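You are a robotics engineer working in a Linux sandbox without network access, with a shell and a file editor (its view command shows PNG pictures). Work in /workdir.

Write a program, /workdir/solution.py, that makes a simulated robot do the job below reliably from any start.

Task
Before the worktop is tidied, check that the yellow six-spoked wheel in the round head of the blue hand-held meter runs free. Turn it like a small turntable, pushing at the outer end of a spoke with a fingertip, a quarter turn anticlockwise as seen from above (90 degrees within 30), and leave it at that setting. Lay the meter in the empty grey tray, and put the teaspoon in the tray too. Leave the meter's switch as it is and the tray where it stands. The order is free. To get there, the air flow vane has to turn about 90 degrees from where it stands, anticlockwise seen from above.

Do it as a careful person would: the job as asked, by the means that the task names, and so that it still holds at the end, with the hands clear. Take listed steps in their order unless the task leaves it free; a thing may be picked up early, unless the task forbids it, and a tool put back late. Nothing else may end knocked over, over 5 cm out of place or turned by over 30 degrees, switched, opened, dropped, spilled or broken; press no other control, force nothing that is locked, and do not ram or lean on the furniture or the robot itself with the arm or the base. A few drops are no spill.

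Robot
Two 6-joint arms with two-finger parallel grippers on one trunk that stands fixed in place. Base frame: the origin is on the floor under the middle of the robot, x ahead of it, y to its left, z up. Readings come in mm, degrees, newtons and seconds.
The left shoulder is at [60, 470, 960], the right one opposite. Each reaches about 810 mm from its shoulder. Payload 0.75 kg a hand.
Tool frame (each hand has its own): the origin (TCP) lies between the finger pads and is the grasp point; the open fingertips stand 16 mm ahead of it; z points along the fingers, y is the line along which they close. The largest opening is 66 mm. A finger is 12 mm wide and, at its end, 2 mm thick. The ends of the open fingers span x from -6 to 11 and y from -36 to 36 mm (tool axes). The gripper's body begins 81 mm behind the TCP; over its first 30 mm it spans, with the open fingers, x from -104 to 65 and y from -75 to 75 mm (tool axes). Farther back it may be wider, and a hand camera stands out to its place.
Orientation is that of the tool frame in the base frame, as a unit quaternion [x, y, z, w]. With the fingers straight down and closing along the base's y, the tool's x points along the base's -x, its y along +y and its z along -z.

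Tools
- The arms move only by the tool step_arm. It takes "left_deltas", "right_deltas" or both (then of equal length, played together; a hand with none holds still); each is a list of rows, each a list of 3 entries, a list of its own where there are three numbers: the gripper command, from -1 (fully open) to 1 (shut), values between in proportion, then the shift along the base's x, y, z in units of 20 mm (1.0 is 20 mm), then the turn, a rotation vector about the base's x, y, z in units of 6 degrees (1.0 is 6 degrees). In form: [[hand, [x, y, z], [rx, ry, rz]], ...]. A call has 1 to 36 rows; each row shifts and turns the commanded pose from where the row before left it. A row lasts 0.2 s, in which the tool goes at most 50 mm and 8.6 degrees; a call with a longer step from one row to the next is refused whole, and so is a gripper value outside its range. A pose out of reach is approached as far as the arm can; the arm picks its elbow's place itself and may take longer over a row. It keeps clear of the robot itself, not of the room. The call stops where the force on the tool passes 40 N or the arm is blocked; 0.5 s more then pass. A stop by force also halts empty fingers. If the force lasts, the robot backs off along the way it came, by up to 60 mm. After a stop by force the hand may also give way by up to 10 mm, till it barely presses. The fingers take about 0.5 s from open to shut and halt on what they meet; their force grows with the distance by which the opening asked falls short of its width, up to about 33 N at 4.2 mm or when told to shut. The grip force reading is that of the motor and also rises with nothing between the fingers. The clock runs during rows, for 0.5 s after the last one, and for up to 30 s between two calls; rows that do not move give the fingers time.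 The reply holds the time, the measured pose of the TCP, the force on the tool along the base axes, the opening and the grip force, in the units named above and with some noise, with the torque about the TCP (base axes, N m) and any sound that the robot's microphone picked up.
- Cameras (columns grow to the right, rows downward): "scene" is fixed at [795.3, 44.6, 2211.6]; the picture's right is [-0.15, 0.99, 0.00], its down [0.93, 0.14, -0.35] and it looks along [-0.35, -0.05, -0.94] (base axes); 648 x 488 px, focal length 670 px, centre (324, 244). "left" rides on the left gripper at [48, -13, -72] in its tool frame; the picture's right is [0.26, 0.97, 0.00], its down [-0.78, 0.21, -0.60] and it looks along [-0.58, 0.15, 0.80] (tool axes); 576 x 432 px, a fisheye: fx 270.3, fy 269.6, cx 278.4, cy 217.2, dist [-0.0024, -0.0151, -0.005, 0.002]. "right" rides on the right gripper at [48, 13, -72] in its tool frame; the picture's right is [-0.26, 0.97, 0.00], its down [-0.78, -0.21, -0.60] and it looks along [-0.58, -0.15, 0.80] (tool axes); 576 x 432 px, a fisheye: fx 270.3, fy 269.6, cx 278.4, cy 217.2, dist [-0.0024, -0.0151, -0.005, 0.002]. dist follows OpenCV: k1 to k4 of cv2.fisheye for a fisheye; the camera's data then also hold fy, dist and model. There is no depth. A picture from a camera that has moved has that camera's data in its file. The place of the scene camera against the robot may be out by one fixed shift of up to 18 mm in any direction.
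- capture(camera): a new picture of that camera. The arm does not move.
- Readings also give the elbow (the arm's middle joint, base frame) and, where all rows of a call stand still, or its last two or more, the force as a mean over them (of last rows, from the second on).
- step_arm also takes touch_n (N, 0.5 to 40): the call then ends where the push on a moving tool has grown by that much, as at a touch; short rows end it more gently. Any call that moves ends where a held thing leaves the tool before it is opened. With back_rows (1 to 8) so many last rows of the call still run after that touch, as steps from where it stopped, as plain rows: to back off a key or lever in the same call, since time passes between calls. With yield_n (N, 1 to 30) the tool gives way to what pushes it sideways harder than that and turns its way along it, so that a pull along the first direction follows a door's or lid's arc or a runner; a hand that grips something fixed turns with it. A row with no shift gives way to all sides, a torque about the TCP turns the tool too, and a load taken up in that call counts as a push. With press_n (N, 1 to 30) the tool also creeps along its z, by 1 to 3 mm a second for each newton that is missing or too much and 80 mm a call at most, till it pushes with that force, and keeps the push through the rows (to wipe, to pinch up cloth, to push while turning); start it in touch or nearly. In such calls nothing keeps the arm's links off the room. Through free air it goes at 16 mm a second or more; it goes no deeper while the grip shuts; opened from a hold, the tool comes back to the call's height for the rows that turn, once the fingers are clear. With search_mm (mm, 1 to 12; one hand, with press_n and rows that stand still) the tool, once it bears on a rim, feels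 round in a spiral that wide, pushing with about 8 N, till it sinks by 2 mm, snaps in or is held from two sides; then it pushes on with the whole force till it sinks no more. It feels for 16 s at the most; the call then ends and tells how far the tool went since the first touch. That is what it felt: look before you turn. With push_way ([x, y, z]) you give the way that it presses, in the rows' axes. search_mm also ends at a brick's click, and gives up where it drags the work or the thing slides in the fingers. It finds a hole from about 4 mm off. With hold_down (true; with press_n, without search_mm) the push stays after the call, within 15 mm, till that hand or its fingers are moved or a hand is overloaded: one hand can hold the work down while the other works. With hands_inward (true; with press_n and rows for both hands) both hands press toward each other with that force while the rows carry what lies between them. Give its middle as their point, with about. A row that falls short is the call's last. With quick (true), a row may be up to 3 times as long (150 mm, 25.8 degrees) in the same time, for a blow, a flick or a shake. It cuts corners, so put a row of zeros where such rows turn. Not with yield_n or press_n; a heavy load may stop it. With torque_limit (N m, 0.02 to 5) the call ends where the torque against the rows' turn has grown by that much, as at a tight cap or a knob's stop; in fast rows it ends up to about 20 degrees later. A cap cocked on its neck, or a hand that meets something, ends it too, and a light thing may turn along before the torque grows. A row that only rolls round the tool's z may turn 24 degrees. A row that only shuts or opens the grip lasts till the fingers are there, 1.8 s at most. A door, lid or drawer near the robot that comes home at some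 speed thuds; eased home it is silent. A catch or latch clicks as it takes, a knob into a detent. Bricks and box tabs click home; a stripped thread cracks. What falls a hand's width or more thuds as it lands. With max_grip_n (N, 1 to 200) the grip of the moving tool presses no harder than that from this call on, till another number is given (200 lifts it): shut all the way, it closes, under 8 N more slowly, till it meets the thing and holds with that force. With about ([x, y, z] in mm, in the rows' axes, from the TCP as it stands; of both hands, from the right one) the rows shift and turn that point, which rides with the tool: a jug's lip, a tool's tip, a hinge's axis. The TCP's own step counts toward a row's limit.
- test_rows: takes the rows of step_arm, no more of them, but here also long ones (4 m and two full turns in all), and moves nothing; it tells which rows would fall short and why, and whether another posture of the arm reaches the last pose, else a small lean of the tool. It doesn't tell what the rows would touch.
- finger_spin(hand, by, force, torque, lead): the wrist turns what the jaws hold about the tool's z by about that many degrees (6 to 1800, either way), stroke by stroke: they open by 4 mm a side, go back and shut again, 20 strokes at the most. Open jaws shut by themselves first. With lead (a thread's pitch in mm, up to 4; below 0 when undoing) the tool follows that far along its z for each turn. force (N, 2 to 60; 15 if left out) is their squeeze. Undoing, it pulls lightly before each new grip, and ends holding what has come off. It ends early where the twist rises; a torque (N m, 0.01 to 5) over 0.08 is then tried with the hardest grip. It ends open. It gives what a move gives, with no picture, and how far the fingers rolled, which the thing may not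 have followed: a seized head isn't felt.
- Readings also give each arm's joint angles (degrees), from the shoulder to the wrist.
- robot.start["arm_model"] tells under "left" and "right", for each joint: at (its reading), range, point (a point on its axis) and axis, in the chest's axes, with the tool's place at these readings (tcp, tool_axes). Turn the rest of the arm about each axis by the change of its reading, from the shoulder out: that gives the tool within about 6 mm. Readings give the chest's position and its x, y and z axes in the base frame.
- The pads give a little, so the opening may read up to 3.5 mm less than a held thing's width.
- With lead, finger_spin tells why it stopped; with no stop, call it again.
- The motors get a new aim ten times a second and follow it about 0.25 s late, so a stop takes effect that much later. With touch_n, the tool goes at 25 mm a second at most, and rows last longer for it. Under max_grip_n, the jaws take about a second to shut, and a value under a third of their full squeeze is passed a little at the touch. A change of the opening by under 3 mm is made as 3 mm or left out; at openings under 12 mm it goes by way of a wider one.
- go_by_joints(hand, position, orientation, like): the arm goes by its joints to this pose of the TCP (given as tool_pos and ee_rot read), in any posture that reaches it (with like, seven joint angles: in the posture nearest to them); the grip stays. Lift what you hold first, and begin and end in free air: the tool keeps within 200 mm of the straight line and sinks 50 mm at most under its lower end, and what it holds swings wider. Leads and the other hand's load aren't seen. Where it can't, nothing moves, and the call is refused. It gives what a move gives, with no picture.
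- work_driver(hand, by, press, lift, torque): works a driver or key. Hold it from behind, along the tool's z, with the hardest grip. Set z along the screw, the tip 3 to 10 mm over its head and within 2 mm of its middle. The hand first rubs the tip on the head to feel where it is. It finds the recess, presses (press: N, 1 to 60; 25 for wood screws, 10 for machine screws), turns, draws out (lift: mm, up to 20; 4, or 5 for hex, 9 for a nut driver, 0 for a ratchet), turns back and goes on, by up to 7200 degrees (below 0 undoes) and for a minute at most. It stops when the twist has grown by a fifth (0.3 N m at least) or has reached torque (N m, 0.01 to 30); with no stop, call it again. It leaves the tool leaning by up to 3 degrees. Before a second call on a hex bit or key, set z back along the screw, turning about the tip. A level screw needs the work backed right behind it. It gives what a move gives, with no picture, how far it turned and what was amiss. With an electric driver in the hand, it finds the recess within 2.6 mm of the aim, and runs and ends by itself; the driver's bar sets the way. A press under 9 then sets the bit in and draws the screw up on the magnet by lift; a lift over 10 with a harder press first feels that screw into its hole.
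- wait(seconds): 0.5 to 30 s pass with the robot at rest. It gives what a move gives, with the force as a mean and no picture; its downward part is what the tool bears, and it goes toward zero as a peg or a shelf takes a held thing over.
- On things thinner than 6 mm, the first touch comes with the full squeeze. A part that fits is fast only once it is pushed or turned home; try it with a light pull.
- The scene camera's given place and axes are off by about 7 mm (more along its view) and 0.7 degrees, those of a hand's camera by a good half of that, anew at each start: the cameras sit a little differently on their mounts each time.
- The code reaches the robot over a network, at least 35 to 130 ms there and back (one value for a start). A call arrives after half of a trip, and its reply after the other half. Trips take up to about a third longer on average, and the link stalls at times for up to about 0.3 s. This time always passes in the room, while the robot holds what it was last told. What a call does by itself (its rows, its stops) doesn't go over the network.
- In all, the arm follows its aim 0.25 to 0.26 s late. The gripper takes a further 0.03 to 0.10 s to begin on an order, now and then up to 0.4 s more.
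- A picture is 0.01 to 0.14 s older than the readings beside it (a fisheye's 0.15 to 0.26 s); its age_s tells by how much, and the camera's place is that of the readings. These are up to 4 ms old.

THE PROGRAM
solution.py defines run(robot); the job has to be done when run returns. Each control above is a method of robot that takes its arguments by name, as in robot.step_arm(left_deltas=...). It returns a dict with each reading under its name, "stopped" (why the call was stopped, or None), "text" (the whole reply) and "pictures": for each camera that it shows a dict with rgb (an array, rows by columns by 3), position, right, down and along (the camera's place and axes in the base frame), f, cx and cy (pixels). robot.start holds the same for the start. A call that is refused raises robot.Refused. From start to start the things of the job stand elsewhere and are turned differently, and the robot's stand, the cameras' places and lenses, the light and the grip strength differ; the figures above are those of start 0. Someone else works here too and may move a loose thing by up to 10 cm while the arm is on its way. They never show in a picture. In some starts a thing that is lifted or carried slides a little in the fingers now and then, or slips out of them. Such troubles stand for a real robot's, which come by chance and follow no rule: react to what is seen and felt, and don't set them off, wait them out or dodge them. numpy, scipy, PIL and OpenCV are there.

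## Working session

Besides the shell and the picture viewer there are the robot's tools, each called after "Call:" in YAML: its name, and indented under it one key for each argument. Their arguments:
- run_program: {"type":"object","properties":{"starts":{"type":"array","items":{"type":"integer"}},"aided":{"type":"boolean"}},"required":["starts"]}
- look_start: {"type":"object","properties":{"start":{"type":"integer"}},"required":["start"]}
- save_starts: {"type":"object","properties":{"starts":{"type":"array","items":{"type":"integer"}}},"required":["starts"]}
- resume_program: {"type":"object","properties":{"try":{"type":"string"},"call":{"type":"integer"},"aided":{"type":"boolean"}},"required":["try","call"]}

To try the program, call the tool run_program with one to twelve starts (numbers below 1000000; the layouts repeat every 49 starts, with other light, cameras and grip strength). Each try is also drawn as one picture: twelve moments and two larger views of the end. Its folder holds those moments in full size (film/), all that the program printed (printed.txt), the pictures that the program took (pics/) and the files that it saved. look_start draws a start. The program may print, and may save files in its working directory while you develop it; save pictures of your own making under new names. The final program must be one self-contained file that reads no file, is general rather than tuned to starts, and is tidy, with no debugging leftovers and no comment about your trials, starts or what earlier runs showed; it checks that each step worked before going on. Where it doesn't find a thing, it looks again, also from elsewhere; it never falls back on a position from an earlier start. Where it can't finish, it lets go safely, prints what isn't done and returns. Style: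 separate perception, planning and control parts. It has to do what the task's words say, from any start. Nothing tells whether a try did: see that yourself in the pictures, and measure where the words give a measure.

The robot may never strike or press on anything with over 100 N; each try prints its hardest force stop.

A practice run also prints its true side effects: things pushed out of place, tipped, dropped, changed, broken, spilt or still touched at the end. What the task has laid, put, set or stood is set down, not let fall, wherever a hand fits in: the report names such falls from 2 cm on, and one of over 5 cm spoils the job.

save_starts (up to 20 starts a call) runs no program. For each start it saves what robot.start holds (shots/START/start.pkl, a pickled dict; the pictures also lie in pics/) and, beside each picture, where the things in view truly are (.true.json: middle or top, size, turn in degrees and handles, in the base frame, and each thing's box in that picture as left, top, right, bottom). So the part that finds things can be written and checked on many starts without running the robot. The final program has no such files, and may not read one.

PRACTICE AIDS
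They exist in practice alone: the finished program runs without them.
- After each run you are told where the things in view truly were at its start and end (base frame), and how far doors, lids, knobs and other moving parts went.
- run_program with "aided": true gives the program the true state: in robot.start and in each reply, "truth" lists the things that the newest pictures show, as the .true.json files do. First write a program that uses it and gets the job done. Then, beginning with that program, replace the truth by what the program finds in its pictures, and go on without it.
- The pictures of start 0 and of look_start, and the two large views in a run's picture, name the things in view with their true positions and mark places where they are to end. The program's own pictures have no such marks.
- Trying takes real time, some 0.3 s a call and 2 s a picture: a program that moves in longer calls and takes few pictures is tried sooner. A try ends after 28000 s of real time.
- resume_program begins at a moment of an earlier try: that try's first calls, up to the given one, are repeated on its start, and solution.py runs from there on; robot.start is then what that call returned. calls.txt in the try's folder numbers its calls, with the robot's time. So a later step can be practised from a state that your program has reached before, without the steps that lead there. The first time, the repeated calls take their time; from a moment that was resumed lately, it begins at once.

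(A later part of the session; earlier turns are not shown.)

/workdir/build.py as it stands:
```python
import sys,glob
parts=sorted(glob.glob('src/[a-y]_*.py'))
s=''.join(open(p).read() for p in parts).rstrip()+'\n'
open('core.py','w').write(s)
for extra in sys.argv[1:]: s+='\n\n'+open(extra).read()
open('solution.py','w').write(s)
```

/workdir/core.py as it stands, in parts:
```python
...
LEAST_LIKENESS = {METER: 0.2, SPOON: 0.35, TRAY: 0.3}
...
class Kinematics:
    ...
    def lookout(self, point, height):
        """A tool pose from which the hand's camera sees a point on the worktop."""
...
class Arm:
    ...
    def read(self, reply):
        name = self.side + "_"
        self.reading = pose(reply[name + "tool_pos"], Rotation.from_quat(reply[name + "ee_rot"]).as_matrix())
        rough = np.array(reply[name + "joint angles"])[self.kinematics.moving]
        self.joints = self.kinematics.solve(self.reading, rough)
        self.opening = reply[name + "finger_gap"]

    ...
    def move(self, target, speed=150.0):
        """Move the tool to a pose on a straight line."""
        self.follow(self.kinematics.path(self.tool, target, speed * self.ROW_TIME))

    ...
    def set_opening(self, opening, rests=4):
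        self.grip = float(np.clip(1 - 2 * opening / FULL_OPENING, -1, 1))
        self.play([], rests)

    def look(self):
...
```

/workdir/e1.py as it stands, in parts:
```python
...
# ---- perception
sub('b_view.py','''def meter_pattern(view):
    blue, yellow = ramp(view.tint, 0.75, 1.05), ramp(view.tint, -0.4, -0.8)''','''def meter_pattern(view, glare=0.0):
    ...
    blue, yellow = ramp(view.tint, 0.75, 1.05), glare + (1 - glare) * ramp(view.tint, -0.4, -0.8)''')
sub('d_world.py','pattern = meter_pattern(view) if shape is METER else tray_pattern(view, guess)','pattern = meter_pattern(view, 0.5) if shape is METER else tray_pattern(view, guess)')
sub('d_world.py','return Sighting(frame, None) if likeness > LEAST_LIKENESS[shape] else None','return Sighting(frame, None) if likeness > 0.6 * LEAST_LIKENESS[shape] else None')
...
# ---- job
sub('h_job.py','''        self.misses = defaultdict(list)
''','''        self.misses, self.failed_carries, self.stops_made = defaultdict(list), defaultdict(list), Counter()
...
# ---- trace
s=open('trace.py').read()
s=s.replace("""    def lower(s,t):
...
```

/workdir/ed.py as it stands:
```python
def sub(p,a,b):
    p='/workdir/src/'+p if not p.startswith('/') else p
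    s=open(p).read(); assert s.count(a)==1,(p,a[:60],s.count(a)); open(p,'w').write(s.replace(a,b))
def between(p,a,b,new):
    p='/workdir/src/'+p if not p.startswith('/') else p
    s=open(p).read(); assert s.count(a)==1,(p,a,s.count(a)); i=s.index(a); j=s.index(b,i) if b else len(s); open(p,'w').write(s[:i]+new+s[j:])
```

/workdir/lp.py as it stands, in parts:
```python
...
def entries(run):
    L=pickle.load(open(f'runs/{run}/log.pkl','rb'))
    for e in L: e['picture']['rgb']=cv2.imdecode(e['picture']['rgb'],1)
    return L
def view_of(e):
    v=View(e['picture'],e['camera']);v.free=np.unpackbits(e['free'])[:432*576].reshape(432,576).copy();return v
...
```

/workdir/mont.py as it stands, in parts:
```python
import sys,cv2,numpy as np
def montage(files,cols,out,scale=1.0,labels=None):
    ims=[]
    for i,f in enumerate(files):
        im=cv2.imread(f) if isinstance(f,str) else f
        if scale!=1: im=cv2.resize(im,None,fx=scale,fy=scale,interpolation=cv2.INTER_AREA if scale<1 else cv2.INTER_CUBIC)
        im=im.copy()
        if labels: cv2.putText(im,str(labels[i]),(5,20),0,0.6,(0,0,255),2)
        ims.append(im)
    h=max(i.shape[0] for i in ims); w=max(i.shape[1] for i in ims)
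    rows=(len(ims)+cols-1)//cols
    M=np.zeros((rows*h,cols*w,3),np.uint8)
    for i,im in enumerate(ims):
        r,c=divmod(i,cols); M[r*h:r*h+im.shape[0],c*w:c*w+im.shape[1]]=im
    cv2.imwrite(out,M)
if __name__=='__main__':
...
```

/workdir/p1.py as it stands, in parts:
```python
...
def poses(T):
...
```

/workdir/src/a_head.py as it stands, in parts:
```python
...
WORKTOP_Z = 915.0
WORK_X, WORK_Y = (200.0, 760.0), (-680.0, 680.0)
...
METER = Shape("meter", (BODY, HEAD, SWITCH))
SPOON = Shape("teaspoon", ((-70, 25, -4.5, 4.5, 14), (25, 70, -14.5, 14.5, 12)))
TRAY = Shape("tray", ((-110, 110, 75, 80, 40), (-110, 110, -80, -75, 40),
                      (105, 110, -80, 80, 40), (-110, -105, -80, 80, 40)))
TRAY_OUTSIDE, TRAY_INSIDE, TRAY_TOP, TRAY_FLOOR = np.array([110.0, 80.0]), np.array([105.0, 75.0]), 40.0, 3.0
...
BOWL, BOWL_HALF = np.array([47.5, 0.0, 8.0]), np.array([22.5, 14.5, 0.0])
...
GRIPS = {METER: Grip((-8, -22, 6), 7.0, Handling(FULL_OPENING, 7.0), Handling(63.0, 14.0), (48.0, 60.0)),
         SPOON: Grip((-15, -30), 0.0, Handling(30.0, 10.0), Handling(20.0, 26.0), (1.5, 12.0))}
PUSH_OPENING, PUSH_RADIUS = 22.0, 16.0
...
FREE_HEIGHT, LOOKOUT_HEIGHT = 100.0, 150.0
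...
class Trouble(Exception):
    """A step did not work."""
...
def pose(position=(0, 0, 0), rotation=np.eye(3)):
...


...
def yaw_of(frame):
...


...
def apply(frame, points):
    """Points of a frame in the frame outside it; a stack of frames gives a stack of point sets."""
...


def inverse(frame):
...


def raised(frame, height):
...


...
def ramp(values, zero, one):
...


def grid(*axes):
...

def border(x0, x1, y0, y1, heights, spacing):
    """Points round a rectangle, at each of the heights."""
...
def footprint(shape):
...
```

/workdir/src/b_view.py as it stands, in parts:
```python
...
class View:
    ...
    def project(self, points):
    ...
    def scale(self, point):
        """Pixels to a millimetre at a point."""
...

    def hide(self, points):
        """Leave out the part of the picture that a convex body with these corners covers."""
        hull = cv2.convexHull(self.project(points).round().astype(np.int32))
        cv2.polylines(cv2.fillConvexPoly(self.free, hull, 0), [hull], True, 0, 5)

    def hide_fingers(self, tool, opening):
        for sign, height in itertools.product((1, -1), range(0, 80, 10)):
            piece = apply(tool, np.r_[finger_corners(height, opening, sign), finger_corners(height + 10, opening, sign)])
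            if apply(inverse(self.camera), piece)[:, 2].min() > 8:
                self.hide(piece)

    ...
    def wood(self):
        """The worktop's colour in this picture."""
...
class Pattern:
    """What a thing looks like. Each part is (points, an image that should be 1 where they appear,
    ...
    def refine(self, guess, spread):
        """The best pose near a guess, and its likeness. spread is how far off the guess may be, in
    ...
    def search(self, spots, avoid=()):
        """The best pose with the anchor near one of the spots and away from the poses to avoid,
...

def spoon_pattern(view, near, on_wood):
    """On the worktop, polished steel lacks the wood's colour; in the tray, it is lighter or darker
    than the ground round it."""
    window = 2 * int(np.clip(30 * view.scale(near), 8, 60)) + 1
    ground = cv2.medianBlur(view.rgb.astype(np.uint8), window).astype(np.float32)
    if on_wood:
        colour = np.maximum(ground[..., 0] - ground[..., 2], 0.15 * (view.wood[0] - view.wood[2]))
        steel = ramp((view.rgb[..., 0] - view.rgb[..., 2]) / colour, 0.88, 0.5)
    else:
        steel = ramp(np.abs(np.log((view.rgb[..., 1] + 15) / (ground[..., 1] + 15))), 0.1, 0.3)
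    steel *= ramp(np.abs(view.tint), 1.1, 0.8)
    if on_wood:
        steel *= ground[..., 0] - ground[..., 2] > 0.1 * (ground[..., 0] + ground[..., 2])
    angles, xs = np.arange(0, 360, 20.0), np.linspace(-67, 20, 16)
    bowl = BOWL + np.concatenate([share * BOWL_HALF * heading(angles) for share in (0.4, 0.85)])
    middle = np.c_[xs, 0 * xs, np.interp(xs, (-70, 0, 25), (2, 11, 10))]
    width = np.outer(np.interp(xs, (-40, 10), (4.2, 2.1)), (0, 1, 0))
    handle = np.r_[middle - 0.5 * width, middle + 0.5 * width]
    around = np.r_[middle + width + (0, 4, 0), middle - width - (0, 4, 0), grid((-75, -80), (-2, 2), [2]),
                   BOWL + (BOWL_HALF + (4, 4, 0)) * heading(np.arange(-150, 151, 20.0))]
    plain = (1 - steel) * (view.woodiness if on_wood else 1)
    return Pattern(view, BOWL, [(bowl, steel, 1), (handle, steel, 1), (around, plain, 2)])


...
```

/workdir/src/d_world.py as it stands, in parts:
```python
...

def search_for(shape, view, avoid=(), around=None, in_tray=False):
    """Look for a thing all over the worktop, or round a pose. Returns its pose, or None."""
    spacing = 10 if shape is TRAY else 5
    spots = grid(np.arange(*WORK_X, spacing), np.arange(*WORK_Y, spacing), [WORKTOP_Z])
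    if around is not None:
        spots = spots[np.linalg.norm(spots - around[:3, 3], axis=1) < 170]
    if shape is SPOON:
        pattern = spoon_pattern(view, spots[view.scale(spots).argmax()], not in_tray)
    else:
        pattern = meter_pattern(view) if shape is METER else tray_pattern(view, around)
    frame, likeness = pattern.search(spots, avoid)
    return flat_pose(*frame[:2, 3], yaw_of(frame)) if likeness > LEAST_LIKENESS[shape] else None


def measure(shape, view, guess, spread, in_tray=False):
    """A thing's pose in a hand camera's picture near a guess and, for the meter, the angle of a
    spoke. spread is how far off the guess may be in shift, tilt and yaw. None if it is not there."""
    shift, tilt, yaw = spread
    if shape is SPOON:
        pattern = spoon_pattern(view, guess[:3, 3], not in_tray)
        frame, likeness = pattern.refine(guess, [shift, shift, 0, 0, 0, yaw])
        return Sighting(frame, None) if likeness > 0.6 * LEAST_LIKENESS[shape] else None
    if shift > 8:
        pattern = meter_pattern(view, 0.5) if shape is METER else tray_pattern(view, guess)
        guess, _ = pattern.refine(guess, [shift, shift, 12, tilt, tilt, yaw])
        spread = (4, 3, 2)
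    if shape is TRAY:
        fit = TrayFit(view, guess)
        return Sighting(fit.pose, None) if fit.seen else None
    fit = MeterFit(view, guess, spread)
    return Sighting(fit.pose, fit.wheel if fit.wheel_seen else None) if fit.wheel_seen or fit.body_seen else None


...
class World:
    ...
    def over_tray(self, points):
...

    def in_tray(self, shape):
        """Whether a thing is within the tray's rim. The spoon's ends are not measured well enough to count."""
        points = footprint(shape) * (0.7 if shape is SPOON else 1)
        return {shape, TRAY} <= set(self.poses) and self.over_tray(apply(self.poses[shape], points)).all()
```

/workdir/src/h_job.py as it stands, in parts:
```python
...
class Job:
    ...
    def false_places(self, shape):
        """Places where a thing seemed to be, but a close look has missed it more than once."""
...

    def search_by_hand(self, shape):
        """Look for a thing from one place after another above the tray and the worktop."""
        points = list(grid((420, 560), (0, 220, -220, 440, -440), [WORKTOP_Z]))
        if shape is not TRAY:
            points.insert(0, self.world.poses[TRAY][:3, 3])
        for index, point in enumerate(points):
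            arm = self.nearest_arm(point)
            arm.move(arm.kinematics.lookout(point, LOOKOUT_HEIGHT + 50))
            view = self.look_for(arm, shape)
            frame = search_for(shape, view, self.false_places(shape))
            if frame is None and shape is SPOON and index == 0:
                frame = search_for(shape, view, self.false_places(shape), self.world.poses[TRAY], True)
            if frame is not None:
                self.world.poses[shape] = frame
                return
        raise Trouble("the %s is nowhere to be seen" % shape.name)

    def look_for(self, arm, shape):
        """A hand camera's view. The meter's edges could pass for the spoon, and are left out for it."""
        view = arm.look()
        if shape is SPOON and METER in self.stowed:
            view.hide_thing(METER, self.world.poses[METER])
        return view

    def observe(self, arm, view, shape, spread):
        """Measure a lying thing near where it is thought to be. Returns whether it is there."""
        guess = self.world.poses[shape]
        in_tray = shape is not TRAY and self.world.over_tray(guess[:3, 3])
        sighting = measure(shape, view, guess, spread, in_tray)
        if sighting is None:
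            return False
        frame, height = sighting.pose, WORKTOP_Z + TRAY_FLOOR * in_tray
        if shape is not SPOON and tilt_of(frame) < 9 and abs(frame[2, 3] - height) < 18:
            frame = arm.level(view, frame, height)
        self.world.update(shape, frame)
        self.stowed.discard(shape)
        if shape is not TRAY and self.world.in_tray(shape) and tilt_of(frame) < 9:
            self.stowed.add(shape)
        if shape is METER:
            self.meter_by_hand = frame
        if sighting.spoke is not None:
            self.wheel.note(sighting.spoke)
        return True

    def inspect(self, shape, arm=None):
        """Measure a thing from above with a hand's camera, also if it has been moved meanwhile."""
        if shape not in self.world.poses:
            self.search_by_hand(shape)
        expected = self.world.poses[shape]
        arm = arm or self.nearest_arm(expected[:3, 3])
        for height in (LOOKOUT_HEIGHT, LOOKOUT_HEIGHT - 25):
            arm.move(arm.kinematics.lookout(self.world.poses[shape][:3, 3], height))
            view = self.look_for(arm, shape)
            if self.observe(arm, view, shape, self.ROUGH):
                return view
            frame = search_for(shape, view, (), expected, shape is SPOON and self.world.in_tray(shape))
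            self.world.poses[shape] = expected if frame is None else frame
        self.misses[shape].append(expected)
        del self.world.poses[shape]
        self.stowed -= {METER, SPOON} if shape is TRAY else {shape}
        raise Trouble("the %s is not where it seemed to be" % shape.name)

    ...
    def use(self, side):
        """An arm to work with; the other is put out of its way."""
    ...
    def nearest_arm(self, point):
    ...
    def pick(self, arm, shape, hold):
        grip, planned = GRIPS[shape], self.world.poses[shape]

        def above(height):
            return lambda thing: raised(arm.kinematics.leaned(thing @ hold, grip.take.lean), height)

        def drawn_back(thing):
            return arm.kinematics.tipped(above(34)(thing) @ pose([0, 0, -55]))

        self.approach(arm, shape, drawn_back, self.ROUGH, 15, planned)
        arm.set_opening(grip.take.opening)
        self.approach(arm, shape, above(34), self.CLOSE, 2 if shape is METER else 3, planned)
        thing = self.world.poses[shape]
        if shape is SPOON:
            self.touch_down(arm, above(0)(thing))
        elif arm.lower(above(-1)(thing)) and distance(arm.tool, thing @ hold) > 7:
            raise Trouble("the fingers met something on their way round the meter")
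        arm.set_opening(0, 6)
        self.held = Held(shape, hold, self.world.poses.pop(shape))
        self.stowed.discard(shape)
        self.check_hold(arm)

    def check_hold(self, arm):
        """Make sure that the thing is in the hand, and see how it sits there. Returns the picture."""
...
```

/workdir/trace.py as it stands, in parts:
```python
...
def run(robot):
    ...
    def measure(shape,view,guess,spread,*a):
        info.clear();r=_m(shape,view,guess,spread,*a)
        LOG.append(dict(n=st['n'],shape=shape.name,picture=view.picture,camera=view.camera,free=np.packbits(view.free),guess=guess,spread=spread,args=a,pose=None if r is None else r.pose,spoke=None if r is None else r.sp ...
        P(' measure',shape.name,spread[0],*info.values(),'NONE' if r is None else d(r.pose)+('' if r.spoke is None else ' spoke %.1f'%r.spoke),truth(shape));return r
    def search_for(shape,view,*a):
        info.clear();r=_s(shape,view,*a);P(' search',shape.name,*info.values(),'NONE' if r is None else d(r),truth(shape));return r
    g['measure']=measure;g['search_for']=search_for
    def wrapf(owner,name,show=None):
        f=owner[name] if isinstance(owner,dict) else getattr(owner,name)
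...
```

View /workdir/view/m.png

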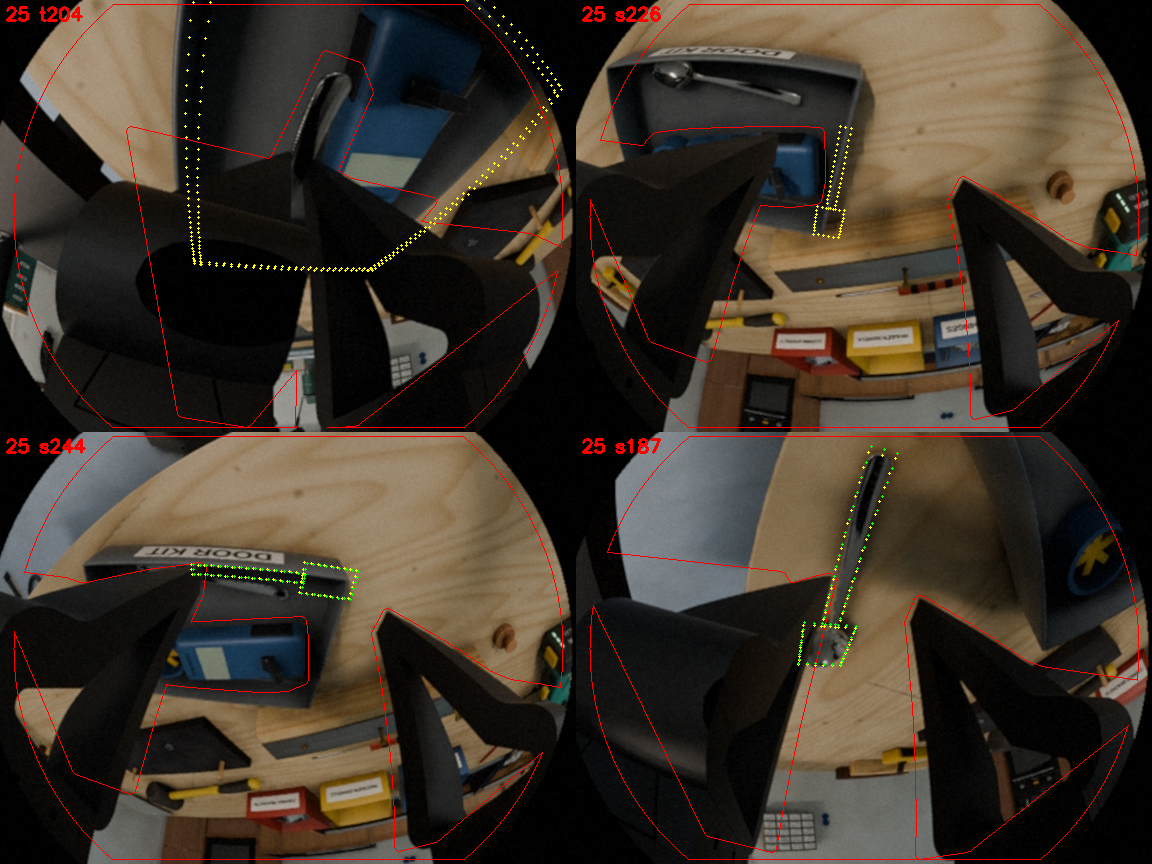

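```bash
cd /workdir && cat > e2.py <<'E'
from ed import *
between('b_view.py','    def hide(self, points):','    def hide_fingers','''    def covered_by(self, points):
        """The part of the picture that a convex body with these corners covers."""
        hull = cv2.convexHull(self.project(points).round().astype(np.int32))
        return cv2.fillConvexPoly(np.zeros_like(self.free), hull, 1)

    def hide(self, points):
        self.free = self.free & ~cv2.dilate(self.covered_by(points), np.ones((5, 5)))

    def floor_of(self, tray):
        """This view with all but the tray's floor left out."""
        view, (x, y) = copy.copy(self), TRAY_INSIDE - 3
        for height in (TRAY_FLOOR, TRAY_TOP):
            view.free = view.free & self.covered_by(apply(tray, border(-x, x, -y, y, [height], 20)))
        return view

''')
between('b_view.py','def spoon_pattern(view, near, on_wood):','    angles, xs = np.arange(0, 360, 20.0), np.linspace(-67','''def steel_on_wood(view, window):
    """Polished steel lacks the colour of the wood round it."""
    ground = cv2.medianBlur(view.rgb.astype(np.uint8), window).astype(np.float32)
    red, blue = ground[..., 0], ground[..., 2]
    colour = np.maximum(red - blue, 0.15 * (view.wood[0] - view.wood[2]))
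    return ramp((view.rgb[..., 0] - view.rgb[..., 2]) / colour, 0.88, 0.5) * (red - blue > 0.1 * (red + blue))


def steel_in_tray(view, window):
    """Polished steel is lighter or darker than the floor round it, or has a pattern of both."""
    green = view.rgb[..., 1]
    green = np.where(view.free, green, np.median(green[view.free > 0]) if view.free.any() else 0)
    logs = np.log((green + 15) / (cv2.medianBlur(green.astype(np.uint8), window) + 15.0))
    return ramp(ndimage.grey_closing(np.abs(logs), size=window // 10), 0.1, 0.28)


def spoon_pattern(view, near, tray=None):
    """The spoon near a point on the worktop, or in a tray."""
    window = 2 * int(np.clip(30 * view.scale(near), 8, 60)) + 1
    view = view if tray is None else view.floor_of(tray)
    steel = (steel_on_wood if tray is None else steel_in_tray)(view, window) * ramp(np.abs(view.tint), 1.1, 0.8)
''')
sub('b_view.py','(view.woodiness if on_wood else 1)','(view.woodiness if tray is None else 1)')
sub('b_view.py','return Pattern(view, BOWL,','return Pattern(view, BOWL,')
sub('d_world.py','''def search_for(shape, view, avoid=(), around=None, in_tray=False):
    """Look for a thing all over the worktop, or round a pose. Returns its pose, or None."""''','''def search_for(shape, view, avoid=(), around=None, tray=None):
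    """Look for a thing all over the worktop, or round a pose, which may be in a tray.
    Returns its pose, or None."""''')
sub('d_world.py','spots[view.scale(spots).argmax()], not in_tray)','spots[view.scale(spots).argmax()], tray)')
sub('d_world.py','def measure(shape, view, guess, spread, in_tray=False):','def measure(shape, view, guess, spread, tray=None):')
sub('d_world.py','guess[:3, 3], not in_tray)','guess[:3, 3], tray)')
sub('d_world.py','''    def in_tray(self, shape):''','''    def tray_under(self, shape):
        """The tray's pose if a thing's middle is over it, else None."""
        return self.poses[TRAY] if shape is not TRAY and self.over_tray(self.poses[shape][:3, 3]) else None

    def in_tray(self, shape):''')
between('h_job.py','''        guess = self.world.poses[shape]
        in_tray = shape''','''        if sighting is None:
            return False''','''        tray = self.world.tray_under(shape)
        sighting = measure(shape, view, self.world.poses[shape], spread, tray)
''')
sub('h_job.py','WORKTOP_Z + TRAY_FLOOR * in_tray','WORKTOP_Z + (0 if tray is None else TRAY_FLOOR)')
sub('h_job.py','shape is SPOON and self.world.in_tray(shape))','self.world.tray_under(shape))')
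between('h_job.py','    def search_by_hand(self, shape):','    def look_for','''    def search_by_hand(self, shape):
        """Look for a thing in the tray, and from one place after another above the worktop."""
        def views():
            for arm in self.arms.values() if shape is not TRAY else ():
                yield self.inspect(TRAY, self.use(arm.side)), self.world.poses[TRAY]
            for point in grid((420, 560), (0, 220, -220, 440, -440), [WORKTOP_Z]):
                arm = self.nearest_arm(point)
                arm.move(arm.kinematics.lookout(point, LOOKOUT_HEIGHT + 50))
                yield arm.look(), None

        for view, tray in views():
            frame = search_for(shape, self.without_meter(view, shape), self.false_places(shape), tray, tray)
            if frame is not None:
                self.world.poses[shape] = frame
                return
        raise Trouble("the %s is nowhere to be seen" % shape.name)

''')
between('h_job.py','    def look_for(self, arm, shape):','''        if shape is SPOON and METER in self.stowed''','''    def without_meter(self, view, shape):
        """The meter's edges could pass for the spoon, and are left out when that is sought."""
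''')
sub('h_job.py','view = self.look_for(arm, shape)','view = self.without_meter(arm.look(), shape)')
sub('h_job.py','''        self.check_hold(arm)
        arm.set_opening(release.opening, 5)''','''        if shape is SPOON:
            arm.move(raised(arm.tool, 4), 20)  # Fingertips that open on the tray's floor drag it along.
        arm.set_opening(release.opening, 5)''')
sub('a_head.py','(1.5, 12.0)','(0.5, 12.0)')
s=open('trace.py').read()
s=s.replace("""        info.clear();r=_s(shape,view,*a);P(""","""        info.clear();r=_s(shape,view,*a)
        if view.fisheye or r is None:LOG.append(dict(n=st['n'],shape='find'+shape.name,picture=view.picture,camera=view.camera,free=np.packbits(view.free),args=a,pose=r))
        P(""")
s=s.replace("spoke=None if r is None else r.spoke))","spoke=None if r is None else r.spoke,truth=dict(TR)))")
open('trace.py','w').write(s)
E
python e2.py && python build.py trace.py && cat > w2.py <<'E'
from lp import *
import glob
np.set_printoptions(precision=1,suppress=True,linewidth=200)
ims=[];lab=[]
for r in sorted(glob.glob('runs/01[1-7]_start*/log.pkl')):
    run=r.split('/')[1];L=entries(run)
    T=[e for e in L if e['shape']=='tray' and e['pose'] is not None and e['spread'][0]==30]
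    for e in L:
        if e['shape']=='teaspoon' and e['args'][0] is not False and e['args'][0] is not None and e['args'][0]:
            t=[x for x in T if x['n']==e['n']]
            if not t: continue
            t=t[0];tray=e['camera']@inverse(t['camera'])@t['pose'];v=view_of(e)
            P=spoon_pattern(v,e['guess'][:3,3],tray);F,l=P.refine(e['guess'],[30,30,0,0,0,12])
            spots=grid(np.arange(*WORK_X,5),np.arange(*WORK_Y,5),[915]);spots=spots[np.linalg.norm(spots-tray[:3,3],axis=1)<170]
            G,l2=P.search(spots);_,l3=P.search(spots,[F@pose([x,0,0]) for x in (-80,-40,0,40,80)])
            print(run,e['n'],'%.2f %.2f other %.2f'%(l,l2,l3),F[:2,3],G[:2,3],round(yaw_of(F)),round(yaw_of(G)))
            im=e['picture']['rgb'][...,::-1].copy();im[...,2]=np.maximum(im[...,2],255*np.where(P.view.free,P.parts[0][1],0)).astype(np.uint8)
            cs,_=cv2.findContours(P.view.free,cv2.RETR_LIST,cv2.CHAIN_APPROX_NONE);cv2.drawContours(im,cs,-1,(0,255,255),1)
            for p in v.project(apply(F,footprint(SPOON)+[0,0,6])):cv2.circle(im,tuple(int(x) for x in p),1,(0,255,0),-1)
            c=v.project(tray[:3,3]).astype(int);im=cv2.getRectSubPix(im,(300,260),(float(c[0]),float(c[1])));ims.append(im);lab.append(run[9:])
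montage(ims,4,'view/m.png',1,lab)
E
python w2.py
```

```text
011_start17 135 0.47 0.49 other 0.22 [342.4 -26.5] [339.8 -27.8] -3 -3
011_start2 104 0.56 0.56 other 0.14 [363.5   1.8] [363.8   2.2] 78 78
012_start0 175 0.60 0.61 other 0.21 [ 469.5 -150.4] [ 469.2 -150.5] -7 -7
012_start25 271 0.61 0.68 other 0.22 [500.1 117.1] [503.  114.7] -113 -113
012_start3 139 0.53 0.53 other 0.18 [403.2 -58.2] [403.4 -58.3] 57 57
012_start6 200 0.58 0.58 other 0.16 [ 436.8 -107.9] [ 436.8 -105.4] -70 -71
012_start8 153 0.44 0.45 other 0.28 [451.7 -80.6] [454.5 -78.3] 93 94
014_start0 195 0.68 0.68 other 0.16 [ 464.8 -161.3] [ 464.9 -161.6] 171 171
014_start0 225 0.68 0.69 other 0.17 [ 466.7 -161.8] [ 461.9 -160.9] 172 172
014_start1 125 0.52 0.52 other 0.15 [376.4  35.2] [376.6  35.4] -10 -11
014_start6 241 0.57 0.58 other 0.17 [ 419. -101.] [ 419.8 -101.3] -70 -70
014_start8 190 0.26 0.27 other 0.22 [461.6 -73. ] [463.8 -67.4] 97 97
015_start13 294 0.42 0.49 other 0.23 [ 432.2 -141.5] [ 436.4 -145. ] -101 -98
015_start13 317 0.17 0.44 other 0.25 [ 404.8 -141.4] [ 434.3 -146.6] 67 -97
015_start13 325 0.20 0.45 other 0.20 [ 408.6 -133.2] [ 435.9 -146.5] 67 -97
015_start6 135 0.56 0.60 other 0.19 [423.6 -94.8] [426.6 -91.3] 104 104
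017_start12 188 0.18 0.26 other 0.26 [ 519.1 -103.5] [ 410.7 -118.2] 84 -97
017_start13 135 0.33 0.33 other 0.21 [ 427.6 -141.8] [ 426.  -140.8] -104 -104
017_start7 188 0.32 0.36 other 0.30 [516.8 -79. ] [522.2 -77.5] 87 87
017_start8 144 0.34 0.35 other 0.30 [531.1 -65.8] [533.6 -66.6] -83 -83
```

View /workdir/view/m.png

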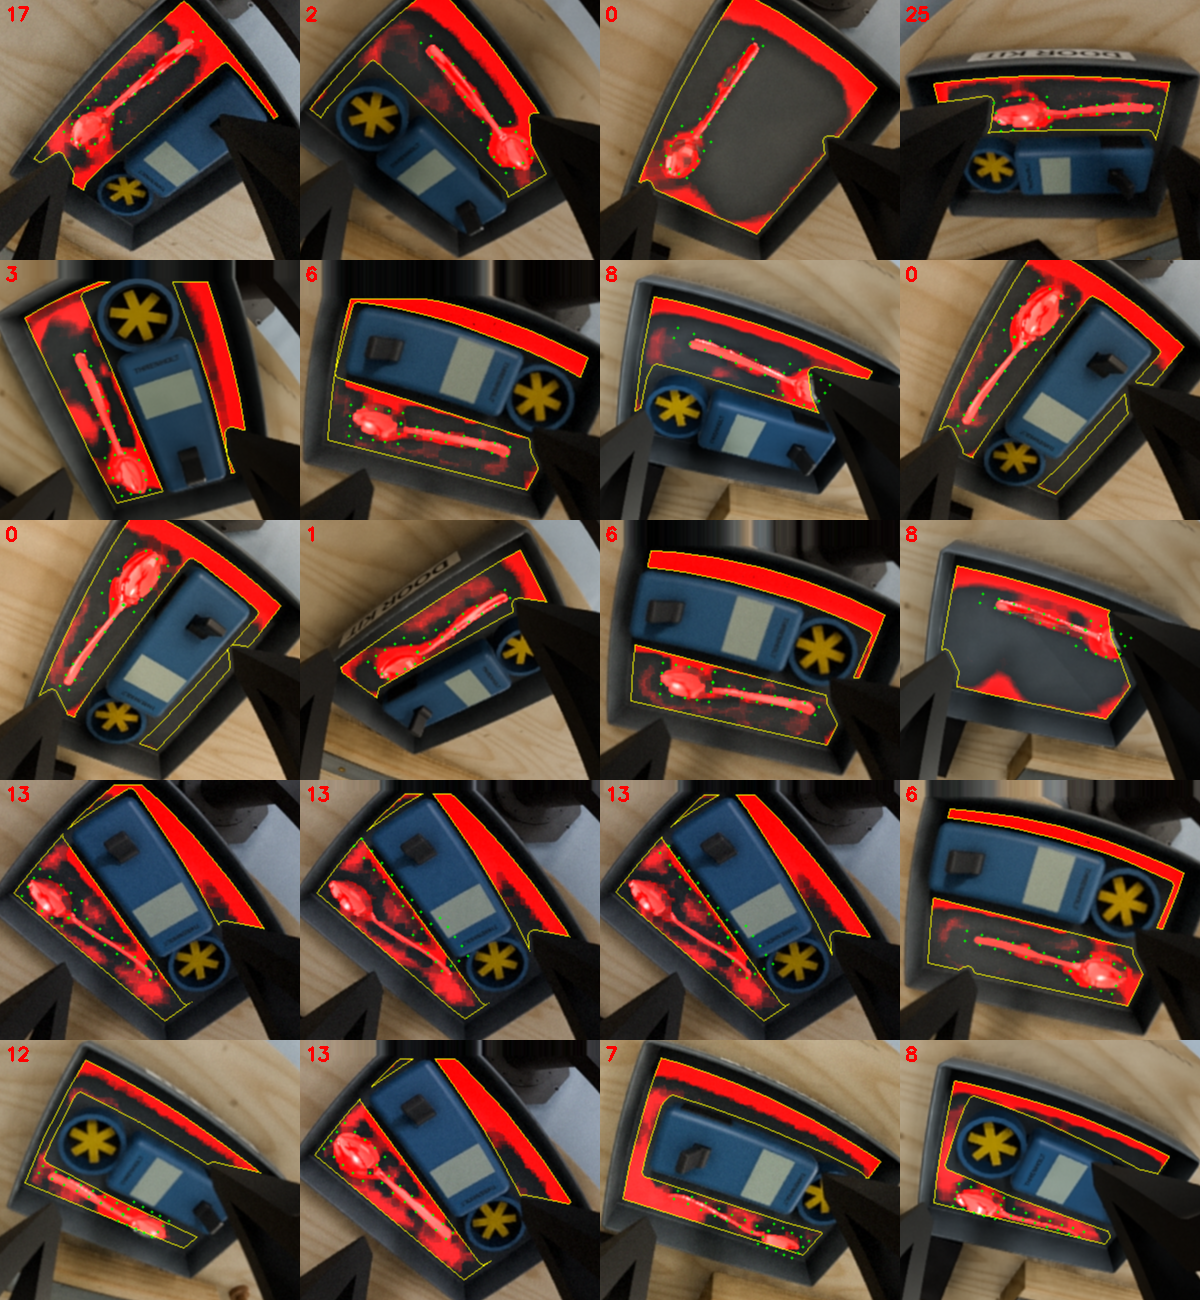

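```bash
cd /workdir && cat > e3.py <<'E'
from ed import *
between('b_view.py','def steel_in_tray(view, window):','def spoon_pattern','''def steel_in_tray(view, window):
    """Polished steel shows as streaks that are lighter or darker than the floor on both sides."""
    size, streaks = window // 3, []
    for values in np.multiply.outer((1, -1), np.log(view.rgb[..., 1] + 15)):
        lowest = ndimage.minimum_filter(np.where(view.free, values, 10), size)
        streaks.append(values - ndimage.maximum_filter(np.where(view.free, lowest, -10), size))
    return ramp(ndimage.grey_closing(np.maximum(*streaks) * view.free, size // 4), 0.16, 0.36)


''')
E
python e3.py && python build.py trace.py && python w2.py
```

```text
011_start17 135 0.52 0.54 other 0.15 [346.7 -28.6] [345.6 -28.8] -4 -4
011_start2 104 0.43 0.48 other 0.15 [364.5   3.5] [362.5  -1.2] 79 81
012_start0 175 0.72 0.73 other 0.17 [ 471.6 -150.9] [ 471.  -150.5] -7 -7
012_start25 271 0.55 0.58 other 0.14 [498.5 118.1] [503.8 115.7] -114 -114
012_start3 139 0.48 0.53 other 0.18 [404.9 -57.7] [401.9 -58.3] 58 57
012_start6 200 0.64 0.64 other 0.19 [ 434.8 -104.6] [ 435.1 -104.9] -72 -71
012_start8 153 0.48 0.48 other 0.26 [451.8 -80.6] [451.6 -82.2] 94 95
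014_start0 195 0.76 0.77 other 0.20 [ 464.2 -162.2] [ 465.1 -161.7] 170 171
014_start0 225 0.76 0.77 other 0.19 [ 466.  -162.4] [ 465.3 -162.7] 171 170
014_start1 125 0.29 0.30 other 0.14 [373.   33.6] [372.8  31.1] -8 -8
014_start6 241 0.56 0.57 other 0.18 [ 419.7 -100.5] [420.  -99.9] -70 -70
014_start8 190 0.35 0.35 other 0.15 [461.6 -72.5] [461.8 -72.4] 97 97
015_start13 294 0.34 0.37 other 0.16 [ 432.6 -141.6] [ 429.6 -138.3] -101 -98
015_start13 317 0.23 0.35 other 0.15 [ 410.9 -135.2] [ 430.5 -140.5] 61 -99
015_start13 325 0.23 0.37 other 0.28 [ 411.9 -131.7] [ 431.9 -144.1] 61 -101
015_start6 135 0.58 0.59 other 0.18 [420.6 -89.8] [419.9 -89.9] 107 107
017_start12 188 0.14 0.18 other 0.14 [530.  -98.4] [530.1 -69.4] 95 -96
017_start13 135 0.27 0.33 other 0.17 [ 428.4 -140.8] [ 424.9 -137.7] -107 -104
017_start7 188 0.26 0.26 other 0.15 [516.8 -84.2] [515.5 -81.1] 86 86
017_start8 144 0.41 0.41 other 0.24 [535.  -68.8] [535.5 -68.6] -85 -85
```

View /workdir/view/m.png

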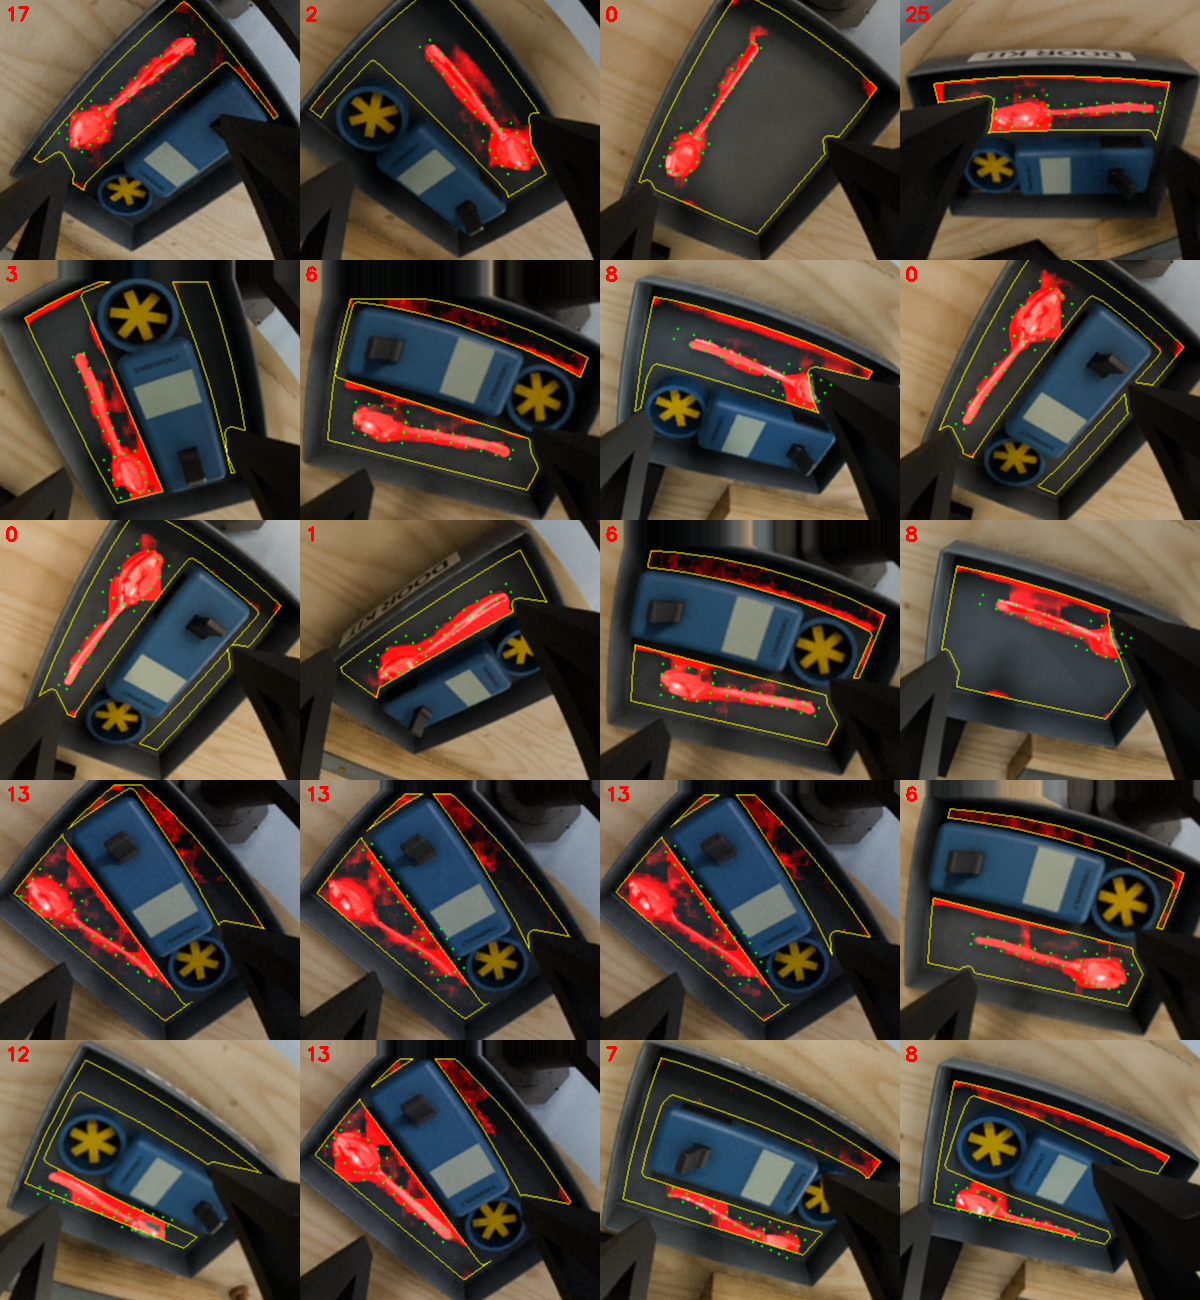

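```bash
cd /workdir && cat > w3.py <<'E'
from lp import *
import glob,core
from multiprocessing import Pool
np.set_printoptions(precision=2,suppress=True,linewidth=200)
C=[]
for r in sorted(glob.glob('runs/01[1-7]_start*/log.pkl')):
    run=r.split('/')[1];L=entries(run)
    T=[e for e in L if e['shape']=='tray' and e['pose'] is not None and e['spread'][0]==30]
    for e in L:
        if e['shape']=='teaspoon' and e['args'][0] and e['n'] not in(317,325):
            t=[x for x in T if x['n']==e['n']]
            if t:C.append((e,e['camera']@inverse(t[0]['camera'])@t[0]['pose']))
def one(a):
    dark,lo,hi,div=a
    def steel_in_tray(view, window):
        size, streaks = window // div, []
        for values in np.multiply.outer((1, -dark), np.log(view.rgb[..., 1] + 15)):
            lowest = ndimage.minimum_filter(np.where(view.free, values, 10), size)
            streaks.append(values - ndimage.maximum_filter(np.where(view.free, lowest, -10), size))
        return ramp(ndimage.grey_closing(np.maximum(*streaks) * view.free, window // 12), lo, hi)
    core.steel_in_tray=steel_in_tray;o=[]
    for e,tray in C:
        P=spoon_pattern(view_of(e),e['guess'][:3,3],tray);F,l=P.refine(e['guess'],[30,30,0,0,0,12])
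        spots=grid(np.arange(*WORK_X,5),np.arange(*WORK_Y,5),[915]);spots=spots[np.linalg.norm(spots-tray[:3,3],axis=1)<170]
        G,l2=P.search(spots);_,l3=P.search(spots,[G@pose([x,0,0]) for x in (-110,-80,-40,0,40,80,110)]);o.append((l,l3))
    o=np.array(o);return a,np.sort(o[:,0])[[0,1,2,3,9]],np.sort(o[:,1])[[9,-2,-1]]
for r in Pool().map(one,[(d,lo,hi,div) for d in(0,.5) for lo,hi in((.1,.25),(.16,.36),(.22,.42)) for div in(2,3)]):print(*r)
E
python w3.py
```

```text
(0, 0.1, 0.25, 2) [0.16 0.22 0.25 0.28 0.37] [0.19 0.32 0.34]
(0, 0.1, 0.25, 3) [0.38 0.43 0.46 0.52 0.66] [0.16 0.22 0.25]
(0, 0.16, 0.36, 2) [0.28 0.44 0.45 0.49 0.64] [0.17 0.22 0.26]
(0, 0.16, 0.36, 3) [0.43 0.5  0.52 0.55 0.78] [0.16 0.19 0.22]
(0, 0.22, 0.42, 2) [0.26 0.5  0.52 0.58 0.71] [0.16 0.19 0.21]
(0, 0.22, 0.42, 3) [0.42 0.46 0.46 0.53 0.82] [0.16 0.19 0.19]
(0.5, 0.1, 0.25, 2) [0.09 0.14 0.14 0.16 0.19] [0.16 0.19 0.19]
(0.5, 0.1, 0.25, 3) [0.15 0.17 0.25 0.26 0.47] [0.16 0.19 0.25]
(0.5, 0.16, 0.36, 2) [0.14 0.16 0.18 0.28 0.36] [0.16 0.22 0.24]
(0.5, 0.16, 0.36, 3) [0.17 0.31 0.35 0.48 0.7 ] [0.16 0.2  0.21]
(0.5, 0.22, 0.42, 2) [0.15 0.21 0.24 0.3  0.51] [0.16 0.19 0.2 ]
(0.5, 0.22, 0.42, 3) [0.21 0.36 0.39 0.46 0.74] [0.16 0.19 0.19]
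```

```bash
cd /workdir && cat > e4.py <<'E'
from ed import *
between('b_view.py','def steel_in_tray(view, window):','def spoon_pattern','''def steel_in_tray(view, window):
    """Polished steel shows as streaks that are lighter than the floor on both sides."""
    light = np.log(view.rgb[..., 1] + 15)
    darkest = ndimage.minimum_filter(np.where(view.free, light, np.inf), window // 3)
    floor = ndimage.maximum_filter(np.where(view.free, darkest, 0), window // 3)
    return ramp(ndimage.grey_closing((light - floor) * view.free, window // 12), 0.18, 0.38)


''')
sub('d_world.py','0.6 * LEAST_LIKENESS','0.7 * LEAST_LIKENESS')
E
python e4.py && python build.py trace.py && cat > sm.sh <<'E'
#!/bin/bash
# troubles, stops and moved things of runs
for r in runs/$1_start*; do echo "== $r $(grep -c plan_carry $r/trace.txt) carries, $(grep -c plan_stroke $r/trace.txt) strokes"; grep -h "MOVED\|TROUBLE\|SOUND\|NONE\|Error\|search_by" $r/trace.txt | grep -v "measure tray 6 \|MOVED \(teaspoon\|air flow meter\) \[ *-\?[0-4]\. *-\?[0-4]\. *-\?[0-4]\.\]\|meter 12 " | sed 's/np.float64//g; s/  */ /g; s/\(\.[0-9][0-9]\)[0-9]*/\1/g' | cut -c1-${2:-110} | head -${3:-12}; done
E
chmod +x sm.sh
```

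```text
(no output)
```

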